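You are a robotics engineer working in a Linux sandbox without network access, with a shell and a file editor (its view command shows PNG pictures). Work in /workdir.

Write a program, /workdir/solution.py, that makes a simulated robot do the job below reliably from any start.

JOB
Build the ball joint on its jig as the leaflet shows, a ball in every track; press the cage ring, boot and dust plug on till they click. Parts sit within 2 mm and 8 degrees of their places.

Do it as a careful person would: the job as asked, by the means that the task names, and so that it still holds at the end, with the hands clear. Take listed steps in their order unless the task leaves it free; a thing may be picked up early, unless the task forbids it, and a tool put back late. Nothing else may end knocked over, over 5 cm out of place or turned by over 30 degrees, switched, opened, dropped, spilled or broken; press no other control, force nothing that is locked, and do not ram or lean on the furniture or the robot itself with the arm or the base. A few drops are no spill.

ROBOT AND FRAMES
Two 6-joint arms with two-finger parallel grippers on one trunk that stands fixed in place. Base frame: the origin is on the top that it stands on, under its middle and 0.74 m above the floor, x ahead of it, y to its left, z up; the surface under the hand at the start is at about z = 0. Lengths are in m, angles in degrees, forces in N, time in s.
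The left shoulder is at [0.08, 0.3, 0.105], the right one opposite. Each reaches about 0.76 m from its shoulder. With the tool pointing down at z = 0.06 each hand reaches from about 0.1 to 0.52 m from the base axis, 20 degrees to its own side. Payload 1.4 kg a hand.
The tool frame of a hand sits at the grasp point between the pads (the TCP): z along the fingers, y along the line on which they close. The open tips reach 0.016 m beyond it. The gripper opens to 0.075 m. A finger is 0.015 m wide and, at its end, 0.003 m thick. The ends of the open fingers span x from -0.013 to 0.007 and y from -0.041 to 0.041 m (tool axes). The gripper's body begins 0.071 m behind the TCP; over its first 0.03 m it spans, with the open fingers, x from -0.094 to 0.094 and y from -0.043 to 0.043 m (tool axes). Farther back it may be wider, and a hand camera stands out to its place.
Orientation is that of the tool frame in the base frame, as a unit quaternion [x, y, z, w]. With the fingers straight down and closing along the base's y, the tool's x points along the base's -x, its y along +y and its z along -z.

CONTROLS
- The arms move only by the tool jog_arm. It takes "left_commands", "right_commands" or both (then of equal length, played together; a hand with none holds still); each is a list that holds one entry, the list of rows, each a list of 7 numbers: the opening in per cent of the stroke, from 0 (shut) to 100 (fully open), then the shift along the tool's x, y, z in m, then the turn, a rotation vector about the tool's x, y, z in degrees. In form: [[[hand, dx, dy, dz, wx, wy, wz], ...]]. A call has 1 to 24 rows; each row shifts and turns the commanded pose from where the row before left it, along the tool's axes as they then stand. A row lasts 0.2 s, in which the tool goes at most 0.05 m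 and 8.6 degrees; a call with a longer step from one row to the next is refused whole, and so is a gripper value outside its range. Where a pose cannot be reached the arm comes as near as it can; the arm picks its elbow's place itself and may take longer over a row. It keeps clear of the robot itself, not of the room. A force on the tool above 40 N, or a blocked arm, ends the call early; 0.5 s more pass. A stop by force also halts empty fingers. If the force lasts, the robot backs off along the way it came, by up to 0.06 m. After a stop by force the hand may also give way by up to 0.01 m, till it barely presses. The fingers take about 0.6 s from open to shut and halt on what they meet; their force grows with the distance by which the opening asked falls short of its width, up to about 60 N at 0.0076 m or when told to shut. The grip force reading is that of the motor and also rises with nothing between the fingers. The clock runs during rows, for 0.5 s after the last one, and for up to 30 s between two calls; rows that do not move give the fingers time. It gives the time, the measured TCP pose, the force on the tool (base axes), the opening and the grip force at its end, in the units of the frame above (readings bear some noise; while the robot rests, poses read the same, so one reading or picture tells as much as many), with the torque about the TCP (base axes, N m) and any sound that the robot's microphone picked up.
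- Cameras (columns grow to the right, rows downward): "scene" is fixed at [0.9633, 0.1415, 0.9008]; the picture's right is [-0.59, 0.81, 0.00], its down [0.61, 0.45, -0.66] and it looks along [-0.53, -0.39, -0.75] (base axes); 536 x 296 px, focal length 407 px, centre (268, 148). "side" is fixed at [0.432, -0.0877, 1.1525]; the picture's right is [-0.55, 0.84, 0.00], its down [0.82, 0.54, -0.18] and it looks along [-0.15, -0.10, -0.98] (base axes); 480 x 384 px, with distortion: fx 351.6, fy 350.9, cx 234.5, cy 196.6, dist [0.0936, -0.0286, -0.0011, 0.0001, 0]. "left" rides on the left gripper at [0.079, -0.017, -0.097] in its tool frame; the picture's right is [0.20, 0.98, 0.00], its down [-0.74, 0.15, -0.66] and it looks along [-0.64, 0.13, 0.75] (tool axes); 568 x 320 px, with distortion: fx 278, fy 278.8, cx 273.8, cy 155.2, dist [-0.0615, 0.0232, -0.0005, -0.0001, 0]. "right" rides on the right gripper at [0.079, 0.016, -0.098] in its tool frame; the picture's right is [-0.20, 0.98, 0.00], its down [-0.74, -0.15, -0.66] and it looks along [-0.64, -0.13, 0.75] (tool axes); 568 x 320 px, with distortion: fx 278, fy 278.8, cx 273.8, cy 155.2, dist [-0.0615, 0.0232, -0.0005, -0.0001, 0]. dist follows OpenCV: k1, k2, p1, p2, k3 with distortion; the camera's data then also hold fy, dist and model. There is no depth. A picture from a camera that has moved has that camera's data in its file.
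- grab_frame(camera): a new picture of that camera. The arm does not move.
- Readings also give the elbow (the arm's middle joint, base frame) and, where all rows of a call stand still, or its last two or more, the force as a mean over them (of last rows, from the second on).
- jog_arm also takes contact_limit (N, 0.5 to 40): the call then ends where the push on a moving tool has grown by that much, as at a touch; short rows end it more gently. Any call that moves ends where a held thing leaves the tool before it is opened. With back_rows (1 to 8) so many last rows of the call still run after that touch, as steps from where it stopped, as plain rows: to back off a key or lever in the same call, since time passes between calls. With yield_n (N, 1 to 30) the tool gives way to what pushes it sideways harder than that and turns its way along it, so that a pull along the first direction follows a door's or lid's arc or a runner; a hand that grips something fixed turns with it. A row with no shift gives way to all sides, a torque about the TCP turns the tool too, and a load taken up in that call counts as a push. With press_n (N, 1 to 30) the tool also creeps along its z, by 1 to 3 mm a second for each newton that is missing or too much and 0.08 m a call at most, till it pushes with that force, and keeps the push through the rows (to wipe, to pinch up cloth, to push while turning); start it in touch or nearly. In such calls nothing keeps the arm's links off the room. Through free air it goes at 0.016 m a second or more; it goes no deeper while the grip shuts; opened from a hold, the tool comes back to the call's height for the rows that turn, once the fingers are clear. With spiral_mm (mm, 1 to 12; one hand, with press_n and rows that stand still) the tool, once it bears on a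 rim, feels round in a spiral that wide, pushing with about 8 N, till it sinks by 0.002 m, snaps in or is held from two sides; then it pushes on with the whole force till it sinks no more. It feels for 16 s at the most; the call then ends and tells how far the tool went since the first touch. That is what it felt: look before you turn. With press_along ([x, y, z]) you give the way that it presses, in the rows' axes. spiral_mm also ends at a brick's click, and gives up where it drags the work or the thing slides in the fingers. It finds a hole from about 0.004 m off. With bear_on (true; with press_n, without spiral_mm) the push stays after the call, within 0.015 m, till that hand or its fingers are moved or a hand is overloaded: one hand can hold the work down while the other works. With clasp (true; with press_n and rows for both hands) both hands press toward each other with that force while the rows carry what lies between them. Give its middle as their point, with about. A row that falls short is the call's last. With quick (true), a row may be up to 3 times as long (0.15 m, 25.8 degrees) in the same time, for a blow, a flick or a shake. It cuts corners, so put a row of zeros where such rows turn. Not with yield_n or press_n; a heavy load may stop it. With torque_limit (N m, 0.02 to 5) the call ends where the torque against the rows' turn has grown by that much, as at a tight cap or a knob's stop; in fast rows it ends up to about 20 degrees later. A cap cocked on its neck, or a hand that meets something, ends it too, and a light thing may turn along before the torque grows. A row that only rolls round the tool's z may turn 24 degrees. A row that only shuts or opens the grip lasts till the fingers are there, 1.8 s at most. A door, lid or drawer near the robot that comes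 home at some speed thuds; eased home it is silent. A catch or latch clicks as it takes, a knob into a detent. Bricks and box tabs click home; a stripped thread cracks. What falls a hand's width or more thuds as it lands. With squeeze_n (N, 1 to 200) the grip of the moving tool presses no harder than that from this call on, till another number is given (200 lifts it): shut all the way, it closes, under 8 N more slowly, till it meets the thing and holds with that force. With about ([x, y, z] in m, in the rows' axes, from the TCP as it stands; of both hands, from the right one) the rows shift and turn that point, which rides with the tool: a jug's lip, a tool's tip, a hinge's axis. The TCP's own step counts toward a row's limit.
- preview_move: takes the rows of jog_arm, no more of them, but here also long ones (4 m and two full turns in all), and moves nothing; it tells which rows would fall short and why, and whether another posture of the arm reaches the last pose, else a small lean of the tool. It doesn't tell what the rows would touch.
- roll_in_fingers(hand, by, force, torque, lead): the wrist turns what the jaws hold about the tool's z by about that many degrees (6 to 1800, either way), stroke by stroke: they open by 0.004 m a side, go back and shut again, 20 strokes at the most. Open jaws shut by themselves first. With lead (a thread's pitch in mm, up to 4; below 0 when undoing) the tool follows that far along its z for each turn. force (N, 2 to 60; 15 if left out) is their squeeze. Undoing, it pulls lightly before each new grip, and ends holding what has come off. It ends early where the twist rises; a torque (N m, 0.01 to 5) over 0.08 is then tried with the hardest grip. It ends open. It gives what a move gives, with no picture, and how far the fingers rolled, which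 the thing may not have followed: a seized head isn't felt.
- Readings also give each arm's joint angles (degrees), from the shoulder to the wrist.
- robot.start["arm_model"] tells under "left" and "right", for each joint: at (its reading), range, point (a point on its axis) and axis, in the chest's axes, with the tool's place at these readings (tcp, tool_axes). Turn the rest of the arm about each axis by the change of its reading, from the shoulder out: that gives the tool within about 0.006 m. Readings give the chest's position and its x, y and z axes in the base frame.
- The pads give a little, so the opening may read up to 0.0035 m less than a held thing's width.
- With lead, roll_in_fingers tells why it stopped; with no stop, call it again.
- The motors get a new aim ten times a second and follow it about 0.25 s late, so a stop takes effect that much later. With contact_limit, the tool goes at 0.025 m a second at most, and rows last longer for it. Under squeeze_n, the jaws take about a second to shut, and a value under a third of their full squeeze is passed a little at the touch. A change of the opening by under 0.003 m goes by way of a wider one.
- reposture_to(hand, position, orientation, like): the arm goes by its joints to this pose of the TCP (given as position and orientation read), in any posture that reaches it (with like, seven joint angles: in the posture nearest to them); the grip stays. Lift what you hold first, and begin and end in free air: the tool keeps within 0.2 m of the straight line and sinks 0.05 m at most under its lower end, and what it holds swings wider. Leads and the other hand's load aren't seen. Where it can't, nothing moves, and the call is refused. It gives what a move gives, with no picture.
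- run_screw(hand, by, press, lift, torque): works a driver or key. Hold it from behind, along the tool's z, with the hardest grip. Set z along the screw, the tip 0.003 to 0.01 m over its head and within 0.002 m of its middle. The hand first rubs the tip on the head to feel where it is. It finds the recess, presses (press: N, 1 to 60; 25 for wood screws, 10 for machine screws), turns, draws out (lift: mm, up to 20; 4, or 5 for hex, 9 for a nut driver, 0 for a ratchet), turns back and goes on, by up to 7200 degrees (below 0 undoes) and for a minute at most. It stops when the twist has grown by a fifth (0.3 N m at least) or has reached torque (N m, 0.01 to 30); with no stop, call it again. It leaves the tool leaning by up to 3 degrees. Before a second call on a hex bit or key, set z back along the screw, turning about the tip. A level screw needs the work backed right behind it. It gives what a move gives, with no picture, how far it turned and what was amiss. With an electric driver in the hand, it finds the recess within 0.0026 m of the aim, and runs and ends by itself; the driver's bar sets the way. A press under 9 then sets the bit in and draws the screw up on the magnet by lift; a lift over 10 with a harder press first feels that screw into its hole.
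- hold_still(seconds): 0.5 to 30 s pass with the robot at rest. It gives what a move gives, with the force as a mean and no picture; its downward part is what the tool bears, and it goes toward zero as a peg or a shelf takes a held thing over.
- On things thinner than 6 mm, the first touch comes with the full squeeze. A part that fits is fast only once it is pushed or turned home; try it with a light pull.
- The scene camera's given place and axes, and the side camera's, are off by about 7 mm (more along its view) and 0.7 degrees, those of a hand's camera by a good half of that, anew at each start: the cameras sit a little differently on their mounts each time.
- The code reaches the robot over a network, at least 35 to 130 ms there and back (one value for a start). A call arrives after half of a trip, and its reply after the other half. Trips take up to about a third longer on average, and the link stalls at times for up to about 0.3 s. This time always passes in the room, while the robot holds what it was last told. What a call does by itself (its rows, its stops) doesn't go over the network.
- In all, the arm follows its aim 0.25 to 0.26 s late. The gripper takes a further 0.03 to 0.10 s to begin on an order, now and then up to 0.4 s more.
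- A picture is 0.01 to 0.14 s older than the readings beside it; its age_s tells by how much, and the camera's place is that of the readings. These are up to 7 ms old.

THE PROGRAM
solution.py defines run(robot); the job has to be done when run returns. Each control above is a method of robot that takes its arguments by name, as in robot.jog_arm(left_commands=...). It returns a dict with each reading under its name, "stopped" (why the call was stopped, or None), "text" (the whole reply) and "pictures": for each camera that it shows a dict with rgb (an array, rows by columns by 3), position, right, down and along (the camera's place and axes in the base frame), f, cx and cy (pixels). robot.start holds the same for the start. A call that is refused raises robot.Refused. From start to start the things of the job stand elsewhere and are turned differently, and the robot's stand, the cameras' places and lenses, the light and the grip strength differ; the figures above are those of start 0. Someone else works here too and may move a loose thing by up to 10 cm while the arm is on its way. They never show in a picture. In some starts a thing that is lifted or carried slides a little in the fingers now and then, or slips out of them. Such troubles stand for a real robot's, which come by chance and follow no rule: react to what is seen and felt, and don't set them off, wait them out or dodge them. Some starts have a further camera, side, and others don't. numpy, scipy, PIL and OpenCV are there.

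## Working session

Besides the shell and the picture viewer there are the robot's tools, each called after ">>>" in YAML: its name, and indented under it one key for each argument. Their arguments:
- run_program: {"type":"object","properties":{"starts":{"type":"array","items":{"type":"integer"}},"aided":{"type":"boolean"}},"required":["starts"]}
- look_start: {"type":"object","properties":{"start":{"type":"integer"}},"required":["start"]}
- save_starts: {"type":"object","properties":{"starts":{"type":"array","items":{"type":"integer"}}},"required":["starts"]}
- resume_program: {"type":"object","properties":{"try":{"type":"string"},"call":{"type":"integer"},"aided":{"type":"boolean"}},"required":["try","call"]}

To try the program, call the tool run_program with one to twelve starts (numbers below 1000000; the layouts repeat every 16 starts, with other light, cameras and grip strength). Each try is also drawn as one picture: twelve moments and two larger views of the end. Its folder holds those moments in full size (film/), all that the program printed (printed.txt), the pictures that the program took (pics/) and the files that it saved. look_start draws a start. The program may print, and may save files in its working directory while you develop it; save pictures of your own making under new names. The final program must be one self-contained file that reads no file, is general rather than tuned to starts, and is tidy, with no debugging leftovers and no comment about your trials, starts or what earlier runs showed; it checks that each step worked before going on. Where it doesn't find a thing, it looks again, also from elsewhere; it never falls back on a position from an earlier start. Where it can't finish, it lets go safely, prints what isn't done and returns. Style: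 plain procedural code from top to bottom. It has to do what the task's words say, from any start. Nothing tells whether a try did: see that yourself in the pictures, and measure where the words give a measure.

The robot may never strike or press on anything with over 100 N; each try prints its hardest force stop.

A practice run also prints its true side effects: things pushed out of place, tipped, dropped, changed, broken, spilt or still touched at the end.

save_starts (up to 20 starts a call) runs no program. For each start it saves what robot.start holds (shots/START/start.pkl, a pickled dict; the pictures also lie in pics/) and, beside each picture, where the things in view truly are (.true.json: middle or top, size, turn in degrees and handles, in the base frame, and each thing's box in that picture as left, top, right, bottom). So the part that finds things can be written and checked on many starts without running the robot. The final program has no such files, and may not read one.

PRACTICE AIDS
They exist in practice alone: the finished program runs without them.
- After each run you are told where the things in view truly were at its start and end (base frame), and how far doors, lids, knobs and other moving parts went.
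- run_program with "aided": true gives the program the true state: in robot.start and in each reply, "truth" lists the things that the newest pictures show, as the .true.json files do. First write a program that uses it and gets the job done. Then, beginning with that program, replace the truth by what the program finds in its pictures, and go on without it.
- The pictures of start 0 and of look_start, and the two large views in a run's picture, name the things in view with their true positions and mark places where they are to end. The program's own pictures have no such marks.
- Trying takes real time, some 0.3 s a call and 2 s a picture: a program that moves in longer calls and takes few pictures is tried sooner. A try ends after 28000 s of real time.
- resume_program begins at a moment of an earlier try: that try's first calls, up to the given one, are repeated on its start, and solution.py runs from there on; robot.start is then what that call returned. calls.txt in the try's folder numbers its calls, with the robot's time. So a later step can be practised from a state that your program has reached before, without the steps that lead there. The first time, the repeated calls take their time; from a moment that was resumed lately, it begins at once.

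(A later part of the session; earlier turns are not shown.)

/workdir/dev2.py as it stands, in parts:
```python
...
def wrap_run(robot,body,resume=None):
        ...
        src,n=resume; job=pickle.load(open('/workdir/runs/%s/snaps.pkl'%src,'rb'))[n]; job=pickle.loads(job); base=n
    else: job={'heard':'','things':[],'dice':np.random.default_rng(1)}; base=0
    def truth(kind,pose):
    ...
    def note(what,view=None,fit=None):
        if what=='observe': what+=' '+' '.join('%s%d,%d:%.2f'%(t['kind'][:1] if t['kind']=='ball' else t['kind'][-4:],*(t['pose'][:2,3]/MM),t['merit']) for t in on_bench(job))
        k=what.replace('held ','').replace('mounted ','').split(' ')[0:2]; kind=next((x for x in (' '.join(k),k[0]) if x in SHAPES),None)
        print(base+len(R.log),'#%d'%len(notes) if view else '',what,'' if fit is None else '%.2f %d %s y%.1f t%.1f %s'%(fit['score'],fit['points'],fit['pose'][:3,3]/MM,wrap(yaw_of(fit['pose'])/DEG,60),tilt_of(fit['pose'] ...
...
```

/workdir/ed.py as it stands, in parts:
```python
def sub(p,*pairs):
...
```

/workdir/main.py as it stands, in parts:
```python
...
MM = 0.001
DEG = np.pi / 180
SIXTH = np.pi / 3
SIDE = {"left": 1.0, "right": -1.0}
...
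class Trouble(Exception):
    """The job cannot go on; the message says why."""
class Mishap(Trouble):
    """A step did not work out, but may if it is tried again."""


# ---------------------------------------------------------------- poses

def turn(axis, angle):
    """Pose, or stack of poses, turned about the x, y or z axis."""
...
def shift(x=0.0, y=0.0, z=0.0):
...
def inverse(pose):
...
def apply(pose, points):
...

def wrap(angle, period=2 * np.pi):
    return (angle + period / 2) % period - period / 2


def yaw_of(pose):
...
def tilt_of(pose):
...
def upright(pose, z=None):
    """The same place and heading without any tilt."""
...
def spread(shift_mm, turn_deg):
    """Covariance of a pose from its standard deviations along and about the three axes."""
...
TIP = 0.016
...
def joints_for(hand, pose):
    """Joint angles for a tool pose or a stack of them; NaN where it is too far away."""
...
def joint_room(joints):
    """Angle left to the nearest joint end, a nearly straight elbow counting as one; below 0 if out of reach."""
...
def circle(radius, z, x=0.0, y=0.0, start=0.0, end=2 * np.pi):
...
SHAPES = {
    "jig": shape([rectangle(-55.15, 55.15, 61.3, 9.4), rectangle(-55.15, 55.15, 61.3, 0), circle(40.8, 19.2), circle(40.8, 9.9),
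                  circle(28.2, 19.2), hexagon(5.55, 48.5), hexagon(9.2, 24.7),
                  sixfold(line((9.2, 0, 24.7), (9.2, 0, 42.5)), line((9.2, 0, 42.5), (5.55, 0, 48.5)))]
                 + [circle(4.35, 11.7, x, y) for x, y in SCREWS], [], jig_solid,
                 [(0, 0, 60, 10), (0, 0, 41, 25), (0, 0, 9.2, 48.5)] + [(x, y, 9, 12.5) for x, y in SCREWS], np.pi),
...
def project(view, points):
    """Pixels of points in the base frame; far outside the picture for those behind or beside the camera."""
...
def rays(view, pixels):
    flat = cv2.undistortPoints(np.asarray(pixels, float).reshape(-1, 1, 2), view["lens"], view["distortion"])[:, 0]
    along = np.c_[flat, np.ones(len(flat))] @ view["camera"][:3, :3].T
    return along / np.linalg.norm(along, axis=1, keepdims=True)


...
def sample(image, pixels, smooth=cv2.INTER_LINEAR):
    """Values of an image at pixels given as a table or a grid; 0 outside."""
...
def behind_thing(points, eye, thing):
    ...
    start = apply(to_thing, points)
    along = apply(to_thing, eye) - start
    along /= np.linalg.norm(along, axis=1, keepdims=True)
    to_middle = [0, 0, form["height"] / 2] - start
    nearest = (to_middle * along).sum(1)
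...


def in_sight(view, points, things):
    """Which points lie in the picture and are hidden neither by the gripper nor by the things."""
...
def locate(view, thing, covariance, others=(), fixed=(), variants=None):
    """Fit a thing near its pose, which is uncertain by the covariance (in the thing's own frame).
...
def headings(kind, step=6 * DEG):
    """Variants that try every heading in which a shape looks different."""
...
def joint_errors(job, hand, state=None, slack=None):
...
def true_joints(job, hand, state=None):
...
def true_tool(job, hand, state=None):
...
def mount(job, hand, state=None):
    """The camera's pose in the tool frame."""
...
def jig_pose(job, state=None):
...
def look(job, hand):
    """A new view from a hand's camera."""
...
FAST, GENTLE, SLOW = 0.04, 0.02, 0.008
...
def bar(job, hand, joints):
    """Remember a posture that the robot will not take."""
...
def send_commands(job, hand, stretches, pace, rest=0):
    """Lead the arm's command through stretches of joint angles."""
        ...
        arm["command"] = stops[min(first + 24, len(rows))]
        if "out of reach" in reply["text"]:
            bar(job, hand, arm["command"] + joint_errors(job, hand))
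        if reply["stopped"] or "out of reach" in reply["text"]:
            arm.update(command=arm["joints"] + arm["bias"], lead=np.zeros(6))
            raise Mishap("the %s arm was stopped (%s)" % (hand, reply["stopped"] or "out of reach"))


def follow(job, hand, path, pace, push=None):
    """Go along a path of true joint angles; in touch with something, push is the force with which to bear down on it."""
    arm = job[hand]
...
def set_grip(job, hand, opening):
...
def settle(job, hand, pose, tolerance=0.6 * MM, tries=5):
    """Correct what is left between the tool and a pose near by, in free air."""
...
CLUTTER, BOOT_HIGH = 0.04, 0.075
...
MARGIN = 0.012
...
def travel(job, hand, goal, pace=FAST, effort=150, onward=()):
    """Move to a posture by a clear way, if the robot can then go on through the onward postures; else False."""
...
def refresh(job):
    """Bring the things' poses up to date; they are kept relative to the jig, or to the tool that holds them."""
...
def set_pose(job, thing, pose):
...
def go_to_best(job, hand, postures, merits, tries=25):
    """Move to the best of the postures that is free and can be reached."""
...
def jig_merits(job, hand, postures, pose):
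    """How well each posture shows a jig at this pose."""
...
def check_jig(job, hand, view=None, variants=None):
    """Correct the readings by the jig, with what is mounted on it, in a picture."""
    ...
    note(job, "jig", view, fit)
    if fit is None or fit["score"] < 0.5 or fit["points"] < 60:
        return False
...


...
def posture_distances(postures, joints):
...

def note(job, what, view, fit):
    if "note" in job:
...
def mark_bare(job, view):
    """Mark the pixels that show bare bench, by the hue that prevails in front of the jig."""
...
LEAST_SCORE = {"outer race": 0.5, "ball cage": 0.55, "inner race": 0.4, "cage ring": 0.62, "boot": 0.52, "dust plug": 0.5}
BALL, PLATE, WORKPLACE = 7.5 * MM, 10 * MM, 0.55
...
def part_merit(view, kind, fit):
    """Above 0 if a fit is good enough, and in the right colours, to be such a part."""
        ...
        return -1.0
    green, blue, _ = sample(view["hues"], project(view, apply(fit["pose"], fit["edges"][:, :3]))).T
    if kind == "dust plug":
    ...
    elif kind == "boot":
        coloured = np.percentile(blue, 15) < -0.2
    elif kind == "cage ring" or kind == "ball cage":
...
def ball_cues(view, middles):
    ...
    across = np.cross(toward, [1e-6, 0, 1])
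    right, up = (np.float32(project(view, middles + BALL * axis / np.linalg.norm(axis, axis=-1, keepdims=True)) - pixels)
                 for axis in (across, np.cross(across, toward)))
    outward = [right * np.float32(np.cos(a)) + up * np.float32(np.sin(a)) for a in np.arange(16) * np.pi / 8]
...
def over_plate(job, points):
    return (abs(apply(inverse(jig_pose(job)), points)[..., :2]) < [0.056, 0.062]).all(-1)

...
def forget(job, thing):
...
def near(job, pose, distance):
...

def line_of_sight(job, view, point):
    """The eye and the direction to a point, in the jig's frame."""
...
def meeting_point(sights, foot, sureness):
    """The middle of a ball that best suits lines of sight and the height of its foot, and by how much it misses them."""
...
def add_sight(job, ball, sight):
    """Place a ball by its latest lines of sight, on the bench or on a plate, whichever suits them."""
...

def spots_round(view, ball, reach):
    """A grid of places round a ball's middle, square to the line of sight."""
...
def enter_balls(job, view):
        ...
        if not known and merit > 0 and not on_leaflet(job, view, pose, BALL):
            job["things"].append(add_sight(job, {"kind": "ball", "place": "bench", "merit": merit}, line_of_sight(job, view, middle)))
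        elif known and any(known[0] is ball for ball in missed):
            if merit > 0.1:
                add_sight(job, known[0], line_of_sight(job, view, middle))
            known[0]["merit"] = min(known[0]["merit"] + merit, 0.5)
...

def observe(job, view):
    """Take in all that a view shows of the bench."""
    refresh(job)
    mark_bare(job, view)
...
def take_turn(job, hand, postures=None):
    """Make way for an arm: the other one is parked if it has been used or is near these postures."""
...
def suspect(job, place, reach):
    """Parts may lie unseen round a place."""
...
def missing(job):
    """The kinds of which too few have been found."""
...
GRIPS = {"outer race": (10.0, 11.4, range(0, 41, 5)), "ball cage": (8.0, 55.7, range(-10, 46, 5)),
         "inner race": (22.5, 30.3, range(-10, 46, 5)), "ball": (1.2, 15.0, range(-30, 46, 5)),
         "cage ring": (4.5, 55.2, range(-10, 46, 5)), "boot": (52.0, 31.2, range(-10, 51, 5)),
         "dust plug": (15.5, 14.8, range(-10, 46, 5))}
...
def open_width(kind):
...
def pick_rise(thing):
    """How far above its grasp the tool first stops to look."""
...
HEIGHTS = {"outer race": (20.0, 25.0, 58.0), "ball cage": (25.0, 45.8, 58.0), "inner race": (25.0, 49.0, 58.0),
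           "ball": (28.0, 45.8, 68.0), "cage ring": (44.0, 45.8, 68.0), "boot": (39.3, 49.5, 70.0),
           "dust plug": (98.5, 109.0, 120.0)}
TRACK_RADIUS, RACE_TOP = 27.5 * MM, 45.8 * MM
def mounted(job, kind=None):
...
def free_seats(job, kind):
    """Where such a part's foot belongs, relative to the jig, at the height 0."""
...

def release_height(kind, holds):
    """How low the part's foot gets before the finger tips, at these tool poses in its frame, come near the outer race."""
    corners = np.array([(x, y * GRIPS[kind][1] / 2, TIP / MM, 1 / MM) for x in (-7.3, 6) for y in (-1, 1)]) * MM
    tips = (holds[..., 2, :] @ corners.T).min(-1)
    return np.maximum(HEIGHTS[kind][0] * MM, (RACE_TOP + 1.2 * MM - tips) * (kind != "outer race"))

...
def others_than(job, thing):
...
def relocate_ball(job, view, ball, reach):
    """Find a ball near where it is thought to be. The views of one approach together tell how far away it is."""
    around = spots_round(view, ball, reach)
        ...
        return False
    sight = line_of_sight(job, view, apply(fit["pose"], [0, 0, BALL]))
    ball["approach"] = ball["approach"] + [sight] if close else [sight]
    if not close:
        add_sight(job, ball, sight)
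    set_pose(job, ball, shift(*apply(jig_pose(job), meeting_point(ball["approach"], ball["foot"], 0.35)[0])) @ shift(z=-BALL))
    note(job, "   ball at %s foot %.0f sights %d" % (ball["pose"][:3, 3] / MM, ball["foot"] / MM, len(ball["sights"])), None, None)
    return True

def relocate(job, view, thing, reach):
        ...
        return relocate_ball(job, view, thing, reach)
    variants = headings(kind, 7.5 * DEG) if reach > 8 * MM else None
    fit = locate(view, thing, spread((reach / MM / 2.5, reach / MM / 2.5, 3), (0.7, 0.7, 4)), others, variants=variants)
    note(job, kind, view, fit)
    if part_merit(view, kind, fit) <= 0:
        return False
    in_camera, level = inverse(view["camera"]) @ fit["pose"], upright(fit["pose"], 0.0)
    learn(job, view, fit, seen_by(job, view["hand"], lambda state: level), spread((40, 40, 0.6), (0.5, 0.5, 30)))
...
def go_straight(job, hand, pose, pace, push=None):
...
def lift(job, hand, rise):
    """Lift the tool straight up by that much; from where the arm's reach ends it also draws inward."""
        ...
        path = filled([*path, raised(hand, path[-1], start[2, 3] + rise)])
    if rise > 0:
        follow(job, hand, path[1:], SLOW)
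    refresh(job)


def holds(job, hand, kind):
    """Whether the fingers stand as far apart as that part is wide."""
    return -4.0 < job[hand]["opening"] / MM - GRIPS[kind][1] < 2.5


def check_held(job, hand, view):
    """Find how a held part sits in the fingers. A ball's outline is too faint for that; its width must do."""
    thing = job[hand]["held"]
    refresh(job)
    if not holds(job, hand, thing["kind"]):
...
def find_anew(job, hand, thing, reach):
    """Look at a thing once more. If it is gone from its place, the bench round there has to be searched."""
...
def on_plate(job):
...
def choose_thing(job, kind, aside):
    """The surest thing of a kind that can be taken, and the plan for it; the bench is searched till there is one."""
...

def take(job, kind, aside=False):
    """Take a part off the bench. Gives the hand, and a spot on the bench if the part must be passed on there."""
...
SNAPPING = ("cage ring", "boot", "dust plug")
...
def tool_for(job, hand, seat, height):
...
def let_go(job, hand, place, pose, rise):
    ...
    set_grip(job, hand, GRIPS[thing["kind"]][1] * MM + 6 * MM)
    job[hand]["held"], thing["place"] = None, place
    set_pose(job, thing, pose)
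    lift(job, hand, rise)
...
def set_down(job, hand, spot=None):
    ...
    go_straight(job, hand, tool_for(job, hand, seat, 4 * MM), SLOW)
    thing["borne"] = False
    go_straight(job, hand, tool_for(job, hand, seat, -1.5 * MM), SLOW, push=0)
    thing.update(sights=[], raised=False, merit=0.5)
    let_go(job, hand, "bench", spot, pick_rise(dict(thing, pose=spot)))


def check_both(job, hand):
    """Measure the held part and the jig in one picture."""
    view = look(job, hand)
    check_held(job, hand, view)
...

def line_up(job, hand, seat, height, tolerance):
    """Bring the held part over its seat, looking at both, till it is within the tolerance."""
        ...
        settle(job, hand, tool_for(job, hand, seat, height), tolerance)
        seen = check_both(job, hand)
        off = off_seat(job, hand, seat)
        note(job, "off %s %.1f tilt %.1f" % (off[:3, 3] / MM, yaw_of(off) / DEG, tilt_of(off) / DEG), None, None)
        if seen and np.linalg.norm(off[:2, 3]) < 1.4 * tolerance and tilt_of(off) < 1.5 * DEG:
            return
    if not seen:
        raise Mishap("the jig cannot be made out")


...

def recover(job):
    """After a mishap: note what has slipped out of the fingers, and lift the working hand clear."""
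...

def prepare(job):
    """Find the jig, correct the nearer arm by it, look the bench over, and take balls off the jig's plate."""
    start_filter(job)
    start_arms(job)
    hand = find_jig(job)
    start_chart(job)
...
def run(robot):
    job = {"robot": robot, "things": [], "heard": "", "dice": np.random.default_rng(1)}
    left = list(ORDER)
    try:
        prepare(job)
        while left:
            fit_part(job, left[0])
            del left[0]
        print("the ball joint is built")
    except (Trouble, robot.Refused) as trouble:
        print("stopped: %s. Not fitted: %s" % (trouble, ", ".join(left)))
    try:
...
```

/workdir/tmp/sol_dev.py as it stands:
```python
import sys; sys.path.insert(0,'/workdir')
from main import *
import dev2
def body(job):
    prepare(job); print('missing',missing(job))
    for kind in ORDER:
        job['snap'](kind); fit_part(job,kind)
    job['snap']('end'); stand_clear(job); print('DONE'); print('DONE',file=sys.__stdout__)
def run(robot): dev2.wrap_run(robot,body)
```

```bash
cd /workdir && python3 -c "
import pickle,numpy as np
R=pickle.load(open('tmp/pocketrows3.pkl','rb'))
R=R[np.isfinite(R[:,3])&np.isfinite(R[:,8])]
s=R[:,3]+R[:,8]
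for name,m in (('close',R[:,1]<.17),('far steep',(R[:,1]>=.17)&(R[:,2]>45)),('far flat',(R[:,1]>=.17)&(R[:,2]<=45))):
  for f in (0,1):
    x=s[m&(R[:,0]==f)]
    if len(x): print(name,f,len(x),np.round(np.percentile(x,[0,1,5,50,95,99,100]),2))
"
grep -h -B1 "seated" runs/01[89]_*/out.txt | grep -v '^--' | paste - - | awk '{ $1=""; $2=""; print }' | sed -e 's/TRUE.*seated/ seated/' | grep -v "mounted ball [0-9-]" | sort | cut -c1-130
```

```text
close 0 361 [0.59 0.66 0.71 0.95 1.16 1.26 1.32]
close 1 421 [1.57 1.66 1.77 1.98 2.12 2.17 2.22]
far steep 0 352 [0.67 0.68 0.74 1.04 1.38 1.44 1.56]
far steep 1 758 [1.45 1.59 1.7  1.88 2.03 2.09 2.23]
far flat 0 120 [0.74 0.8  0.86 1.12 1.45 1.65 1.97]
far flat 1 485 [1.62 1.66 1.73 1.89 1.99 2.03 2.08]
  mounted ball cage 0.61 180 [339.96 -11.39 25.53] y-29.0 t0.1  seated [-0.29 -0.71 0.53] 0.1 tilt 0.1
  mounted ball cage 0.63 181 [ 296.04 -174.34 24.94] y-14.8 t0.0  seated [-0.11 0.2 -0.06] 0.0 tilt 0.0
  mounted ball cage 0.64 184 [ 216.02 -103.83 25.27] y-15.2 t0.0  seated [-0.25 -0.28 0.27] -0.1 tilt 0.0
  mounted ball cage 0.64 193 [279.27 172.14 25.24] y0.9 t0.1  seated [-0.28 -0.4 0.24] 0.3 tilt 0.1
  mounted ball cage 0.64 196 [279.4 279.97 25.3 ] y0.4 t0.3  seated [ 0.17 -0. 0.3 ] -0.1 tilt 0.3
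  mounted ball cage 0.65 190 [ 217.06 -103.31 24.68] y-14.2 t0.3  seated [ 0.54 -0.36 -0.32] 0.8 tilt 0.3
  mounted ball cage 0.66 236 [ 215.02 -181.3 25.21] y-15.4 t0.5  seated [-0.18 -0.3 0.21] 0.4 tilt 0.5
  mounted ball cage 0.67 190 [282.47 166.39 25.01] y-0.4 t0.3  seated [ 0.26 -0.14 0.01] -0.4 tilt 0.3
  mounted ball cage 0.68 190 [335.94 -14.06 24.87] y-28.9 t0.3  seated [ 0.16 0.64 -0.13] 0.5 tilt 0.3
  mounted ball cage 0.71 197 [292.46 71.56 25.1 ] y0.2 t0.1  seated [0.04 0.51 0.1 ] 0.4 tilt 0.1
  mounted ball cage 0.72 227 [291.95 268.07 24.83] y-0.4 t0.6  seated [ 0.61 -0.14 -0.17] -0.4 tilt 0.6
  mounted ball cage 0.73 220 [291.42 268.24 25.25] y0.0 t0.4  seated [0.16 0.05 0.25] 0.0 tilt 0.4
  mounted boot 0.63 273 [334.09 -6.52 40.91] y-27.9 t1.7  seated [ 0.58 -0.5 -0.49] -0.1 tilt 1.7
  mounted boot 0.66 337 [ 216.45 -102.84 41.44] y15.0 t0.2  seated [-0.1 0.03 0.04] 0.0 tilt 0.2
  mounted boot 0.69 344 [ 215.99 -181.56 40.86] y-0.7 t1.3  seated [-0.09 -0.87 -0.54] 0.0 tilt 1.3
  mounted boot 0.73 276 [334.91 -13.39 39.11] y-14.5 t0.2  seated [-0.07 0.04 -0.19] -0.0 tilt 0.2
  mounted boot 0.79 277 [282.1 166.39 39.13] y-0.0 t0.3  seated [ 0.06 0. -0.17] 0.0 tilt 0.3
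  mounted boot 0.80 342 [278.98 279.67 39.29] y15.5 t0.2  seated [-0.1 -0.06 -0.01] -0.0 tilt 0.2
  mounted boot 0.81 344 [ 215.91 -103.44 39.22] y15.0 t0.3  seated [ 0.04 -0.01 -0.08] -0.0 tilt 0.3
  mounted boot 0.82 348 [291.43 266.43 39.22] y29.6 t0.2  seated [-0.13 0.1 -0.08] -0.0 tilt 0.2
  mounted boot 0.82 349 [ 296.32 -174.76 39.26] y-29.9 t0.2  seated [-0.02 -0.12 -0.04] 0.0 tilt 0.2
  mounted cage ring 0.74 188 [339.33 -12.35 44.21] y0.9 t1.4  seated [-0.64 -0.94 1.41] -0.0 tilt 1.4
  mounted cage ring 0.75 191 [ 215.09 -182. 42.92] y14.0 t0.4  seated [ 0.16 -0.07 0.12] -0.3 tilt 0.4
  mounted cage ring 0.76 199 [ 215.83 -103.39 44.01] y-14.9 t0.3  seated [0.04 0.07 0.01] 0.0 tilt 0.3
  mounted cage ring 0.77 202 [ 216.76 -103.1 43.32] y-14.4 t1.7  seated [-0.28 -0.16 0.52] 0.6 tilt 1.7
  mounted cage ring 0.78 191 [281.8 165.98 44.28] y-15.0 t0.1  seated [-0.17 -0.4 0.28] 0.0 tilt 0.1
  mounted cage ring 0.78 192 [279.15 279.57 44.13] y0.4 t0.4  seated [ 0.18 -0.27 0.13] -0.1 tilt 0.4
  mounted cage ring 0.80 175 [ 296.69 -174.79 44.03] y-14.9 t0.3  seated [ 0.41 -0.05 0.03] -0.0 tilt 0.3
  mounted cage ring 0.80 189 [291.13 266.09 44.31] y-0.3 t0.3  seated [-0.26 -0.34 0.31] 0.1 tilt 0.3
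  mounted cage ring 0.80 190 [279.52 172.43 44.45] y15.6 t0.1  seated [0. 0.35 0.45] 0.1 tilt 0.1
  mounted cage ring 0.80 190 [335.67 -14.15 43.86] y0.6 t0.4  seated [ 0.57 -0.05 -0.14] -0.0 tilt 0.4
  mounted dust plug 0.66 90 [333.75 -5.96 99.03] y17.2 t3.1  seated [-0.23 -0.16 0.23] -0.0 tilt 3.1
  mounted dust plug 0.70 87 [333.94 -12.42 98.63] y15.6 t0.2  seated [0.52 0.96 0.13] 0.0 tilt 0.2
  mounted dust plug 0.71 84 [277.43 279.45 99.38] y0.6 t0.3  seated [0.63 1.52 0.88] 0.1 tilt 0.3
  mounted dust plug 0.72 85 [ 214.66 -181.85 99.39] y14.3 t0.1  seated [-0.37 0.25 0.59] -0.0 tilt 0.1
  mounted dust plug 0.73 75 [ 294.83 -175.25 99.42] y15.2 t0.2  seated [-0.58 -1.57 0.92] 0.1 tilt 0.2
  mounted dust plug 0.74 83 [280.44 167.1 99.24] y-15.1 t0.5  seated [-1.72 0.25 0.74] -0.0 tilt 0.5
  mounted dust plug 0.76 72 [ 215.89 -102.23 99.03] y15.2 t0.3  seated [-0.88 0.77 0.53] 0.1 tilt 0.3
  mounted dust plug 0.78 82 [289.47 266.74 99.69] y-0.5 t0.3  seated [ 0.76 -1.67 1.19] -0.1 tilt 0.3
  mounted inner race 0.58 176 [340.92 -10.3 23.98] y-28.4 t0.1  seated [ 1.01 0.31 -1.02] 0.6 tilt 0.1
  mounted inner race 0.62 176 [292.62 70.89 24.48] y-0.2 t0.6  seated [ 0.63 0.13 -0.52] -0.0 tilt 0.6
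  mounted inner race 0.63 171 [ 296.63 -174.18 24.42] y-14.1 t0.4  seated [ 0.27 0.47 -0.58] 0.7 tilt 0.4
  mounted inner race 0.64 181 [ 216.05 -180.38 23.59] y-16.9 t0.5  seated [ 1.3 0.15 -1.41] -1.1 tilt 0.5
  mounted inner race 0.65 172 [335.79 -14.39 24.25] y-29.1 t0.7  seated [ 0.17 0.46 -0.75] 0.3 tilt 0.7
  mounted inner race 0.67 169 [291.77 267.87 24.8 ] y0.3 t0.9  seated [ 0.31 0.13 -0.2 ] 0.2 tilt 0.9
  mounted inner race 0.67 181 [280.18 172.46 24.77] y1.3 t1.1  seated [ 0.02 0.62 -0.23] 0.7 tilt 1.1
  mounted inner race 0.68 171 [279.2 279.97 25.56] y1.6 t0.7  seated [-0.12 0. 0.56] 1.1 tilt 0.7
  mounted inner race 0.68 175 [ 216.48 -103.44 24.62] y-14.4 t1.0  seated [ 0.22 0.44 -0.38] 0.5 tilt 1.0
  mounted inner race 0.68 180 [282.85 166.16 24.67] y0.9 t0.7  seated [ 0.4 0.55 -0.33] 0.9 tilt 0.7
  mounted inner race 0.68 181 [ 217.12 -102.75 23.43] y-15.8 t0.2  seated [ 0.65 0.83 -1.57] -0.8 tilt 0.2
  mounted inner race 0.69 183 [292.53 267.9 23.28] y-0.0 t0.2  seated [ 0.77 0.99 -1.72] -0.0 tilt 0.2
  mounted outer race 0.67 340 [282.41 166.2 19.64] y0.2 t0.2  seated [ 0.21 0.04 -0.36] 0.2 tilt 0.2
  mounted outer race 0.68 372 [340.54 -11. 19.81] y-29.2 t0.6  seated [ 0.02 -0.01 0.01] -0.1 tilt 0.6
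  mounted outer race 0.68 375 [ 215.07 -180.81 19.95] y-15.8 t0.1  seated [ 0.05 -0.03 0.15] -0.0 tilt 0.1
  mounted outer race 0.69 376 [ 216.13 -103.43 20.08] y-14.6 t0.3  seated [-0.1 -0.06 0.28] 0.5 tilt 0.3
  mounted outer race 0.69 377 [ 216.28 -103.66 19.93] y-15.0 t0.2  seated [ 0.07 -0.17 -0.07] 0.1 tilt 0.2
  mounted outer race 0.72 339 [280.26 172.06 19.63] y0.7 t0.5  seated [ 0.22 -0.09 -0.37] 0.1 tilt 0.5
  mounted outer race 0.72 345 [279.24 279.64 20.03] y0.0 t0.2  seated [ 0.04 -0.06 0.03] -0.5 tilt 0.2
  mounted outer race 0.72 362 [ 296.28 -174.5 19.87] y-14.6 t0.3  seated [ 0.11 0.08 -0.13] 0.3 tilt 0.3
  mounted outer race 0.72 363 [292.3 71.11 19.99] y-0.3 t0.4  seated [-0.04 -0.03 -0.01] -0.1 tilt 0.4
  mounted outer race 0.73 336 [291.03 268.13 20.14] y0.1 t0.4  seated [-0.13 -0.34 0.34] 0.1 tilt 0.4
  mounted outer race 0.73 369 [335.39 -14.26 19.87] y-29.1 t0.2  seated [ 0.08 0.14 -0.13] 0.3 tilt 0.2
  mounted outer race 0.77 333 [291.35 268.11 20.05] y0.1 t0.3  seated [-0.07 -0.22 0.05] 0.1 tilt 0.3
```

```bash
cd /workdir && cp -r src tmp/src_019 && cat > tmp/e1.py <<'EOF'
import sys; sys.path.insert(0,'/workdir')
from ed import sub
sub('src/p01_head.py',('''    """A step did not work out, but may if it is tried again."""
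''','''    """A step did not work out, but may if it is tried again."""


class OutOfReach(Mishap):
    """The robot would not go all the way, to keep clear of itself."""
'''),('''def wrap(angle,''','''def unit(vectors):
    return vectors / np.linalg.norm(vectors, axis=-1, keepdims=True)


def wrap(angle,'''))
sub('src/p06_motion.py',('''            raise Mishap("the %s arm was stopped (%s)" % (hand, reply["stopped"] or "out of reach"))''',
'''            if "out of reach" in reply["text"]:
                raise OutOfReach("the %s arm fell short" % hand)
            raise Mishap("the %s arm was stopped (%s)" % (hand, reply["stopped"]))'''),
('''        if "out of reach" in reply["text"]:
            bar(job, hand, arm["command"] + joint_errors(job, hand))
        if reply["stopped"] or "out of reach" in reply["text"]:
            arm.update(command=arm["joints"] + arm["bias"], lead=np.zeros(6))
            if "out of reach" in reply["text"]:
                raise OutOfReach("the %s arm fell short" % hand)
''','''        if reply["stopped"] or "out of reach" in reply["text"]:
            aim = arm["command"] + joint_errors(job, hand)
            arm.update(command=arm["joints"] + arm["bias"], lead=np.zeros(6))
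            if "out of reach" in reply["text"]:
                bar(job, hand, aim)
                raise OutOfReach("the %s arm fell short" % hand)
'''))
sub('src/p08_jig.py',('''fit["score"] < 0.5 or fit["points"] < 60:''','''fit["points"] < 25 or fit["score"] < (0.5 if fit["points"] >= 60 else 0.6):'''),
('''def note(job,''','''def jig_views(job, hand):
    """Views of the jig, each corrected by it: first from where the hand is, then from other places."""
    bank, novelty = job[hand]["bank"], 1.0
    for moves in range(4):
        if moves and not go_to_best(job, hand, bank, novelty * jig_merits(job, hand, bank, jig_pose(job))):
            return
        novelty = np.minimum(novelty, posture_distances(bank, true_joints(job, hand)))
        view = look(job, hand)
        check_jig(job, hand, view)
        yield view


def note(job,'''))
s=open('src/p09_survey.py').read()
a=s.index('def line_of_sight('); b=s.index('def spots_round(')
s=s[:a]+'''def rest_ball(job, ball, eye, middle, foot=None):
    """Place a ball on the line from the eye through a middle, with its foot at a height, or on the bench or the jig's plate."""
    def at(height):
        return eye + (middle - eye) * (height + BALL - eye[2]) / (middle[2] - eye[2])
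    foot = PLATE * over_plate(job, at(PLATE)) if foot is None else foot
    return set_pose(job, ball, shift(*at(foot)) @ shift(z=-BALL))


'''+s[b:]
open('src/p09_survey.py','w').write(s)
sub('src/p09_survey.py',
('''job["things"].append(add_sight(job, {"kind": "ball", "place": "bench", "merit": merit}, line_of_sight(job, view, middle)))''',
 '''job["things"].append(set_pose(job, {"kind": "ball", "place": "bench", "merit": merit}, pose))'''),
('''add_sight(job, known[0], line_of_sight(job, view, middle))''','''rest_ball(job, known[0], eye, (middle + apply(known[0]["pose"], [0, 0, BALL])) / 2)'''),
('''    green, blue, _ = sample(view["hues"], project(view, apply(fit["pose"], fit["edges"][:, :3]))).T''','''    green, blue, light = sample(view["hues"], project(view, apply(fit["pose"], fit["edges"][:, :3]))).T'''),
('''coloured = np.percentile(blue, 15) < -0.2''','''coloured = np.percentile(blue, 15) < -0.2 or np.median(light) < -0.6'''),
('''    return (abs(apply(inverse(jig_pose(job)), points)[..., :2]) < [0.056, 0.062]).all(-1)''','''    return (abs(apply(inverse(jig_pose(job)), points)[..., :2]) < [0.064, 0.07]).all(-1)'''),
('''BALL * axis / np.linalg.norm(axis, axis=-1, keepdims=True)) - pixels)
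                 for axis''','''BALL * unit(axis)) - pixels) for axis'''))
sub('src/p04_vision.py',('''    along = np.c_[flat, np.ones(len(flat))] @ view["camera"][:3, :3].T
    return along / np.linalg.norm(along, axis=1, keepdims=True)''','''    return unit(np.c_[flat, np.ones(len(flat))] @ view["camera"][:3, :3].T)'''),
('''    along = apply(to_thing, eye) - start
    along /= np.linalg.norm(along, axis=1, keepdims=True)
''','''    along = unit(apply(to_thing, eye) - start)
'''))
sub('src/p10_grasp.py',('''def release_height(kind, holds):''','''def tip_height(kind, poses):
    """Height of the lowest corner of the finger tips round such a part, at these tool poses."""
    corners = np.array([(x, y * GRIPS[kind][1] / 2, TIP / MM, 1 / MM) for x in (-7.3, 6) for y in (-1, 1)]) * MM
    return (poses[..., 2, :] @ corners.T).min(-1)


def release_height(kind, holds):'''),
('''    corners = np.array([(x, y * GRIPS[kind][1] / 2, TIP / MM, 1 / MM) for x in (-7.3, 6) for y in (-1, 1)]) * MM
    tips = (holds[..., 2, :] @ corners.T).min(-1)
    return np.maximum(HEIGHTS[kind][0] * MM, (RACE_TOP + 1.2 * MM - tips) * (kind != "outer race"))''',
'''    return np.maximum(HEIGHTS[kind][0] * MM, (RACE_TOP + 1.2 * MM - tip_height(kind, holds)) * (kind != "outer race"))'''))

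sub('src/p11_take.py',
('''    """Find a ball near where it is thought to be. The views of one approach together tell how far away it is."""''','''    """Find a ball near where it is thought to be."""'''),
('''    sight = line_of_sight(job, view, apply(fit["pose"], [0, 0, BALL]))
    ball["approach"] = ball["approach"] + [sight] if close else [sight]
    if not close:
        add_sight(job, ball, sight)
    set_pose(job, ball, shift(*apply(jig_pose(job), meeting_point(ball["approach"], ball["foot"], 0.35)[0])) @ shift(z=-BALL))
    note(job, "   ball at %s foot %.0f sights %d" % (ball["pose"][:3, 3] / MM, ball["foot"] / MM, len(ball["sights"])), None, None)
''','''    rest_ball(job, ball, view["camera"][:3, 3], apply(fit["pose"], [0, 0, BALL]), ball["pose"][2, 3] if close else None)
    note(job, "   ball at %s" % (ball["pose"][:3, 3] / MM), None, None)
'''),
('''    variants = headings(kind, 7.5 * DEG) if reach > 8 * MM else None
    fit = locate(view, thing, spread((reach / MM / 2.5, reach / MM / 2.5, 3), (0.7, 0.7, 4)), others, variants=variants)
    note(job, kind, view, fit)
    if part_merit(view, kind, fit) <= 0:
        return False
''','''    perched = over_plate(job, thing["pose"][:3, 3])
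    if perched:
        check_jig(job, view["hand"], view)
    variants, lean = headings(kind, 7.5 * DEG) if reach > 8 * MM else None, 3 if perched else 0.7
    fit = locate(view, thing, spread((reach / MM / 2.5, reach / MM / 2.5, 3), (lean, lean, 4)), others, variants=variants)
    note(job, kind, view, fit)
    if part_merit(view, kind, fit) <= 0:
        return False
    if perched:
        set_pose(job, thing, fit["pose"])
        return True
'''),
('''    if rise > 0:
        follow(job, hand, path[1:], SLOW)
    refresh(job)
''','''    if rise > 0:
        with suppress(OutOfReach):
            follow(job, hand, path[1:], SLOW)
    refresh(job)


def lift_clear(job, hand):
    """Lift the fingers, or what they hold, above whatever may stand round them."""
    refresh(job)
    thing, tool = job[hand]["held"], true_tool(job, hand)
    lowest = tool[2, 3] - TIP if thing is None else thing["pose"][2, 3]
    work = max(part["pose"][2, 3] + SHAPES[part["kind"]]["height"] for part in mounted(job))
    lift(job, hand, (work if over_plate(job, tool[:3, 3]) else CLUTTER) + MARGIN - lowest)
'''),
('''def holds(job, hand, kind):
    """Whether the fingers stand as far apart as that part is wide."""
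    return -4.0 < job[hand]["opening"] / MM - GRIPS[kind][1] < 2.5
''','''def holds(job, hand, kind, give=4.0):
    """Whether the fingers stand as far apart as that part is wide, less what the pads give (mm)."""
    return -give < job[hand]["opening"] / MM - GRIPS[kind][1] < 2.5
'''),
('''        observe(job, view)
        suspect(job, thing["pose"][:3, 3], 0.1)
''','''        observe(job, view)
        suspect(job, thing["pose"][:3, 3], 0.1)
'''))
s=open('src/p11_take.py').read()
a=s.index('def take(')
s=s[:a]+'''def approach(job, kind, aside):
    """Bring an open hand above a part and see it there. Gives the part and the plan for it."""
    for _ in range(12):
        thing, (hand, grasp, spot) = choose_thing(job, kind, aside)
        planned = thing["from_jig"]
        if "calibrated" not in job[hand]:
            take_turn(job, hand, joints_for(hand, thing["pose"] @ grasp)[None])
            continue
        above, down = (joints_for(hand, shift(z=rise) @ thing["pose"] @ grasp) for rise in (pick_rise(thing), 0))
        take_turn(job, hand, np.array([above, down]))
        set_grip(job, hand, open_width(kind))
        if not travel(job, hand, above, onward=[down]):
            bar(job, hand, above)
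            continue
        find_anew(job, hand, thing, 0.022)
        moved = inverse(planned) @ thing["from_jig"]
        if np.linalg.norm(moved[:3, 3]) < 0.014 and abs(yaw_of(moved)) < 12 * DEG:
            return thing, hand, grasp, spot
    raise Mishap("the hand cannot get to the %s" % kind)


def feel_for_foot(job, hand, ball, grasp):
    """Lower the fingers round a ball till they touch what it lies on, for a picture does not tell how far down that is."""
    eye, pose = (true_tool(job, hand) @ mount(job, hand))[:3, 3], ball["pose"] @ grasp
    height = aim = true_tool(job, hand)[2, 3]
    for _ in range(9):
        before, aim = height, aim - 4 * MM
        go_straight(job, hand, shift(z=aim - pose[2, 3]) @ pose, SLOW, push=0)
        height = true_tool(job, hand)[2, 3]
        note(job, "   touch step %.1f short %.1f tips %.1f" % ((before - height) / MM, (height - aim) / MM, tip_height("ball", true_tool(job, hand)) / MM), None, None)
        if height - aim > (2.5 if before - height < 2 * MM else 5) * MM:
            break
    rest_ball(job, ball, eye, apply(ball["pose"], [0, 0, BALL]), tip_height("ball", true_tool(job, hand)))
    lift(job, hand, 4 * MM)


def straddle(job, hand, thing, grasp):
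    """Lower the open fingers round a part, looking on the way."""
    kind, hover = thing["kind"], 2.5 * MM * (thing["kind"] == "ball")

    def over(height):
        return shift(z=height) @ thing["pose"] @ grasp
    go_straight(job, hand, over(max(SHAPES[kind]["height"] + 5 * MM - GRIPS[kind][0] * MM, 0.015)), GENTLE)
    find_anew(job, hand, thing, 7 * MM)
    if kind == "ball":
        feel_for_foot(job, hand, thing, grasp)
    go_straight(job, hand, over(hover), SLOW, push=0)
    short = (true_tool(job, hand) - over(hover))[2, 3]
    find_anew(job, hand, thing, 4 * MM)
    if min(short, (true_tool(job, hand) - over(hover))[2, 3]) > 6 * MM:
        raise Mishap("the fingers did not get down round the %s" % kind)
    settle(job, hand, over(hover), 1.3 * MM, 3)
    if kind == "ball":
        go_straight(job, hand, over(-GRIPS[kind][0] * MM), SLOW, push=0)


def take(job, kind, aside=False):
    """Take a part up. Gives the hand, and a spot on the bench if the part must be passed on there."""
    thing, hand, grasp, spot = approach(job, kind, aside)
    straddle(job, hand, thing, grasp)
    set_grip(job, hand, 0.0)
    note(job, "   shut on %s %.1f tips %.1f" % (kind, job[hand]["opening"] / MM, (tip_height(kind, true_tool(job, hand)) - thing["pose"][2, 3]) / MM), None, None)
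    if not holds(job, hand, kind, 2.7 if kind == "ball" else 4.0):
        set_grip(job, hand, open_width(kind))
        thing["merit"] /= 2
        raise Mishap("the fingers missed the %s" % kind)
    in_tool, measured = inverse(grasp), inverse(true_tool(job, hand)) @ thing["pose"]
    in_tool[[0, 2], 3] = measured[[0, 2], 3]
    for double in near(job, thing["pose"], 0.03):
        if double is not thing and double["kind"] == "ball":
            forget(job, double)
    thing.update(place="hand", hand=hand, in_tool=in_tool, borne=True)
    job[hand]["held"] = thing
    lift(job, hand, 0.015)
    check_held(job, hand, look(job, hand))
    lift_clear(job, hand)
    return hand, spot


'''
open('src/p11_take.py','w').write(s)

sub('src/p12_place.py',
('''    thing.update(sights=[], raised=False, merit=0.5)
''','''    thing["merit"] = 0.5
'''),
('''def line_up(job, hand, seat, height, tolerance):''','''def glance_past(job, hand):
    """Step aside to see the jig past the held part."""
    here = true_tool(job, hand)
    for side in (-0.08, 0.08):
        goal = joints_for(hand, here @ shift(y=side))
        if joint_room(goal) > 0 and travel(job, hand, goal, GENTLE, effort=0) and check_jig(job, hand):
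            return


def line_up(job, hand, seat, height, tolerance):'''),
('''        seen = check_both(job, hand)
        off = off_seat''','''        check_both(job, hand)
        off = off_seat'''),
('''        if seen and np.linalg.norm(off[:2, 3]) < 1.4 * tolerance and tilt_of(off) < 1.5 * DEG:
            return
    if not seen:
        raise Mishap("the jig cannot be made out")
''','''        if np.linalg.norm(off[:2, 3]) < 1.4 * tolerance and tilt_of(off) < 1.5 * DEG:
            return
'''),
('''    check_both(job, hand)
    settle(job, hand, tool_for(job, hand, seat, over), 2 * MM)
''','''    if not check_both(job, hand):
        glance_past(job, hand)
        carry(job, hand, seat, over, release_height(kind, inverse(thing["in_tool"])))
    settle(job, hand, tool_for(job, hand, seat, over), 2 * MM)
'''))
s=open('src/p12_place.py').read()
a=s.index('    thing["borne"] = False\n    let_go(job, hand, "jig"')
s=s[:a]+'''    thing["borne"], job["released"] = False, thing
    let_go(job, hand, "jig", jig_pose(job) @ seat @ shift(z=sits), over - loose)


# ---------------------------------------------------------------- checking the work

def sheen(job, view, seat):
    """Above 0 if a track shows the busy sheen of a ball, below 0 if it looks empty, 0 if the view does not tell."""
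    middle = apply(jig_pose(job) @ seat, [0, 0, HEIGHTS["ball"][0] * MM + BALL])
    toward, things = view["camera"][:3, 3] - middle, [thing for thing in job["things"] if thing["kind"] != "ball"]
    disc = np.array([(a, b) for a in range(-7, 8) for b in range(-7, 8) if a * a + b * b < 51]) * 0.07
    cap = middle + BALL * unit(0.9 * unit(unit(toward) + [0, 0, 1]) + disc @ np.linalg.svd([toward])[2][1:])
    race = apply(jig_pose(job), circle(37.3, RACE_TOP / MM + 1)[:, :3] * MM)
    cap, race = (project(view, points[in_sight(view, points, things)]) for points in (cap, race))
    if len(cap) < 0.7 * len(disc) or len(race) < 10 or np.linalg.norm(toward) > 0.17 and unit(toward)[2] < 0.7:
        return 0.0
    energy, blue = sample(view["energy"], cap), view["tones"][..., 2]
    return np.mean(energy / (energy + 300)) + np.percentile(sample(blue, cap), 90) / np.median(sample(blue, race)) - 1.5


def filled_tracks(job, hand, seats, belief):
    """Those of the tracks that hold a ball. The views add to the belief till it is firm for each."""
    votes = np.full(len(seats), belief)
    for view in jig_views(job, hand):
        votes += [sheen(job, view, seat) for seat in seats]
        note(job, "tracks %s" % votes, view, None)
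        if (abs(votes) > 0.2).all():
            break
    return [seat for seat, vote in zip(seats, votes) if vote > 0]


def is_seated(kind, off):
    """Whether a part is in its place, given its pose relative to that."""
    period = SHAPES[kind]["period"]
    turned = period and abs(wrap(yaw_of(off), period)) > 6 * DEG
    return np.linalg.norm(off[:2, 3]) < 2.8 * MM and abs(off[2, 3]) < 2.8 * MM and tilt_of(off) < 4 * DEG and not turned


def sits_right(job, hand, thing):
    """Whether a part is seen in the place over which it was let go."""
    kind = thing["kind"]
    if kind == "ball":
        return bool(filled_tracks(job, hand, [upright(thing["from_jig"], 0.0)], 0.1))
    for view in jig_views(job, hand):
        fit = locate(view, thing, spread((1, 1, 2), (1, 1, 3)), others_than(job, thing))
        note(job, "mounted " + kind, view, fit)
        if fit is not None and fit["score"] > LEAST_SCORE[kind] - 0.05 and is_seated(kind, inverse(thing["pose"]) @ fit["pose"]):
            return True
    return False


def search_jig(job, hand, kind):
    """Look for a lost part on the jig. It may have dropped into its place, or be perched there and have to be taken anew."""
    sits, meets, _ = np.array(HEIGHTS[kind]) * MM
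    seats = free_seats(job, kind)
    if kind == "ball":
        for seat in filled_tracks(job, hand, seats, -0.1) if mounted(job, "inner race") else []:
            job["things"].append(set_pose(job, {"kind": kind, "place": "jig"}, jig_pose(job) @ seat @ shift(z=sits)))
        return
    leans = [np.eye(4)] + [turn("z", a) @ turn("x", 12 * DEG) @ turn("z", -a) for a in np.arange(6) * SIXTH]
    variants = [lean @ heading for lean in leans for heading in headings(kind, 10 * DEG) or [np.eye(4)]]
    for view in jig_views(job, hand):
        mark_bare(job, view)
        part = {"kind": kind, "place": "bench", "merit": 0.3, "pose": jig_pose(job) @ seats[0] @ shift(z=meets)}
        fit = locate(view, part, spread((8, 8, 8), (5, 5, 5)), mounted(job), variants=variants)
        note(job, "perched " + kind, view, fit)
        if part_merit(view, kind, fit) > 0:
            place = jig_pose(job) @ seats[0] @ shift(z=sits)
            home = is_seated(kind, inverse(place) @ fit["pose"]) and (kind not in SNAPPING or "snap" in job["heard"])
            job["things"].append(set_pose(job, dict(part, place="jig"), place) if home else set_pose(job, part, fit["pose"]))
            return


def check_released(job):
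    """Account for the part that last left the fingers: it sits in its place, or it has to be sought."""
    thing = job["released"]
    if thing["place"] != "jig" or not sits_right(job, thing["hand"], thing):
        print("the %s is not in its place" % thing["kind"])
        thing["place"] = "unknown"
        forget(job, thing)
        suspect(job, thing["pose"][:3, 3], 0.2 if thing["kind"] == "ball" else 0.1)
        if np.linalg.norm((thing["pose"] - jig_pose(job))[:2, 3]) < 0.15:
            search_jig(job, thing["hand"], thing["kind"])
    job["released"] = None


'''
open('src/p12_place.py','w').write(s)

s=open('src/p13_job.py').read()
a=s.index('def recover('); b=s.index('def prepare(')
s=s[:a]+'''def still_to_fit(job):
    kinds = list(ORDER)
    for thing in job["things"][1:]:
        if thing["place"] == "jig":
            kinds.remove(thing["kind"])
    return kinds


def recover(job):
    """After a mishap: note what has slipped out of the fingers, and lift the working hand clear."""
    for hand in [hand for hand in SIDE if "calibrated" in job[hand] and not job[hand]["parked"]]:
        send_commands(job, hand, [], SLOW, rest=3)
        thing = job[hand]["held"]
        if thing is not None and job[hand]["opening"] < 5 * MM:
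            refresh(job)
            forget(job, thing)
            job[hand]["held"], job["released"] = None, thing
        lift_clear(job, hand)


def fit_part(job, kind, aside=False):
    """Get one part into its place, or only the balls on the plate aside, trying again after each mishap."""
    failures, done = 0, len(mounted(job))
    for _ in range(20):
        try:
            hand = next((hand for hand in SIDE if job[hand]["held"]), None)
            if hand is not None and (aside or failures % 3 == 0):
                set_down(job, hand)
                hand = None
            if hand is None and job["released"] is not None:
                check_released(job)
            if len(mounted(job)) > done or aside and not on_plate(job):
                return
            if hand is None:
                hand, spot = take(job, kind, aside)
                failures = 0
                if spot is not None:
                    set_down(job, hand, spot)
                    continue
            mount_part(job, hand)
        except Mishap as mishap:
            print("trying again:", mishap)
            failures += 1
            for _ in range(3):
                with suppress(Mishap):
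                    recover(job)
                    break
    raise Trouble("the %s could not be fitted" % kind)


'''+s[b:]
open('src/p13_job.py','w').write(s)
sub('src/p13_job.py',('''"heard": "", "dice"''','''"heard": "", "released": None, "dice"'''),
('''    left = list(ORDER)
    try:
        prepare(job)
        while left:
            fit_part(job, left[0])
            del left[0]
''','''    try:
        prepare(job)
        while still_to_fit(job):
            fit_part(job, still_to_fit(job)[0])
'''),('''", ".join(left)))''','''", ".join(still_to_fit(job))))'''))
sub('dev2.py',("job={'heard':'','things':[],","job={'heard':'','released':None,'things':[],"),(".replace('mounted ','')",".replace('mounted ','').replace('perched ','')"))
open('solution.py','w').write('''import sys; sys.path.insert(0,'/workdir')
from main import *
import dev2
def body(job):
    prepare(job); print('missing',missing(job))
    while still_to_fit(job):
        kind=still_to_fit(job)[0]; job['snap'](kind); fit_part(job,kind)
    job['snap']('end'); stand_clear(job); print('DONE'); print('DONE',file=sys.__stdout__)
def run(robot): dev2.wrap_run(robot,body)
''')
EOF
python3 tmp/e1.py && ./build.sh && cp solution.py tmp/sol_dev.py && python3 -m pyflakes main.py 2>/dev/null | head; grep -n "sights\|\"foot\"\|raised\"" main.py; cat ed.py; cat sm.py
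```

```text
1423:def meeting_point(sights, foot, sureness):
1425:    eyes, ways = np.array(sights).transpose(1, 0, 2)
1434:    sights = ball.get("sights", [])[-5:] + [sight]
1435:    if min(meeting_point(sights, foot, 9)[1] for foot in (0, PLATE)) > 3.5 * MM * np.sqrt(len(sights)):
1436:        sights = [sight]
1437:    (low, low_miss), (high, high_miss) = (meeting_point(sights, foot, 9) for foot in (0, PLATE))
1438:    raised_up = ball.get("raised") or over_plate(job, apply(jig_pose(job), high)) or low_miss > 1.5 * high_miss + 2 * MM
1439:    ball.update(sights=sights, foot=PLATE * raised_up)
1725:    set_pose(job, ball, shift(*apply(jig_pose(job), meeting_point(ball["approach"], ball["foot"], 0.35)[0])) @ shift(z=-BALL))
1726:    note(job, "   ball at %s foot %.0f sights %d" % (ball["pose"][:3, 3] / MM, ball["foot"] / MM, len(ball["sights"])), None, None)
1860:        thing["raised"] = True
1945:    thing.update(sights=[], raised=False, merit=0.5)
def sub(p,*pairs):
    p='/workdir/src/'+p if '/' not in p else p
    s=open(p).read()
    for a,b in pairs:
        assert s.count(a)==1,(p,a,s.count(a))
        s=s.replace(a,b)
    open(p,'w').write(s)
"""sm.py RUN : short summary of each start of a run"""
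import sys,glob,re
for d in sorted(glob.glob('/workdir/runs/%s_*'%sys.argv[1]),key=lambda d:int(d.split('start')[-1])):
    t=open(d+'/out.txt').read().split('\n'); out=[]; last=''
    for l in t:
        if l.startswith('SNAP'): w=l.split(); last='%s@%s'%(' '.join(w[2:-2]),w[1])
        elif l.startswith('trying') or l.startswith('main.') or 'Error' in l or l.startswith('DONE') or l.startswith('stopped') or l.startswith('missing') and '[]' not in l:
            m=last+': '+l.replace('trying again: ','')[:110]
            if out and out[-1][0]==m: out[-1][1]+=1
            else: out.append([m,1])
    print(d.split('/')[-1],' | '.join(m+(' x%d'%n if n>1 else '') for m,n in out))Traceback (most recent call last):
  File "/workdir/tmp/e1.py", line 413, in <module>
    sub('dev2.py',("job={'heard':'','things':[],","job={'heard':'','released':None,'things':[],"),(".replace('mounted ','')",".replace('mounted ','').replace('perched ','')"))
    ~~~^^^^^^^^^^^^^^^^^^^^^^^^^^^^^^^^^^^^^^^^^^^^^^^^^^^^^^^^^^^^^^^^^^^^^^^^^^^^^^^^^^^^^^^^^^^^^^^^^^^^^^^^^^^^^^^^^^^^^^^^^^^^^^^^^^^^^^^^^^^^^^^^^^^^^^^^^^^^^^^^^^^^^^^^
  File "/workdir/ed.py", line 3, in sub
    s=open(p).read()
      ~~~~^^^
FileNotFoundError: [Errno 2] No such file or directory: '/workdir/src/dev2.py'
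```

```bash
cd /workdir && cat > tmp/e2.py <<'EOF'
import sys; sys.path.insert(0,'/workdir')
from ed import sub
sub('/workdir/dev2.py',("job={'heard':'','things':[],","job={'heard':'','released':None,'things':[],"),(".replace('mounted ','')",".replace('mounted ','').replace('perched ','')"))
sub('p12_place.py',('''    thing["borne"], job["released"] = False, thing
''','''    thing["borne"] = False
'''),('''    job[hand]["held"], thing["place"] = None, place
''','''    job[hand]["held"], job["released"], thing["place"] = None, thing if place == "jig" else None, place
'''))
sub('/workdir/sm.py',("l.startswith('trying') or","l.startswith('trying') or l.startswith('the ') or"))
open('solution.py','w').write('''import sys; sys.path.insert(0,'/workdir')
from main import *
import dev2
def body(job):
    prepare(job); print('missing',missing(job))
    while still_to_fit(job):
        kind=still_to_fit(job)[0]; job['snap'](kind); fit_part(job,kind)
    job['snap']('end'); stand_clear(job); print('DONE'); print('DONE',file=sys.__stdout__)
def run(robot): dev2.wrap_run(robot,body)
''')
EOF
python3 tmp/e2.py && ./build.sh && cp solution.py tmp/sol_dev.py && grep -n "sights\|\"foot\"\|raised\"" main.py; python3 - <<'EOF'
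import ast,builtins
src=open('/workdir/main.py').read(); t=ast.parse(src)
import importlib,sys; sys.path.insert(0,'/workdir'); import main
import symtable
def walk(st):
    for s in st.get_symbols():
        if s.is_global() and s.is_referenced() and not hasattr(main,s.get_name()) and not hasattr(builtins,s.get_name()): print('undefined',s.get_name(),'in',st.get_name())
    for c in st.get_children(): walk(c)
walk(symtable.symtable(src,'main.py','exec'))
import re
for n in dir(main):
    if not n.startswith('__') and len(re.findall(r'\b'+n+r'\b',src))<2: print('unused',n)
EOF
cat > lint.py <<'EOF'
import ast,builtins,sys,symtable,re
sys.path.insert(0,'/workdir'); import main
src=open('/workdir/main.py').read()
def walk(st):
    for s in st.get_symbols():
        if s.is_global() and s.is_referenced() and not hasattr(main,s.get_name()) and not hasattr(builtins,s.get_name()): print('undefined',s.get_name(),'in',st.get_name())
    for c in st.get_children(): walk(c)
walk(symtable.symtable(src,'main.py','exec'))
for n in dir(main):
    if not n.startswith('__') and len(re.findall(r'\b'+n+r'\b',src))<2: print('unused',n)
print(len(src.split('\n')),'lines')
EOF
du -sh runs; df -h . | tail -1
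```

```text
undefined x in top
undefined y in top
undefined rim in top
6.7G	runs
/dev/vda        252G   11G   71G  13% /
```

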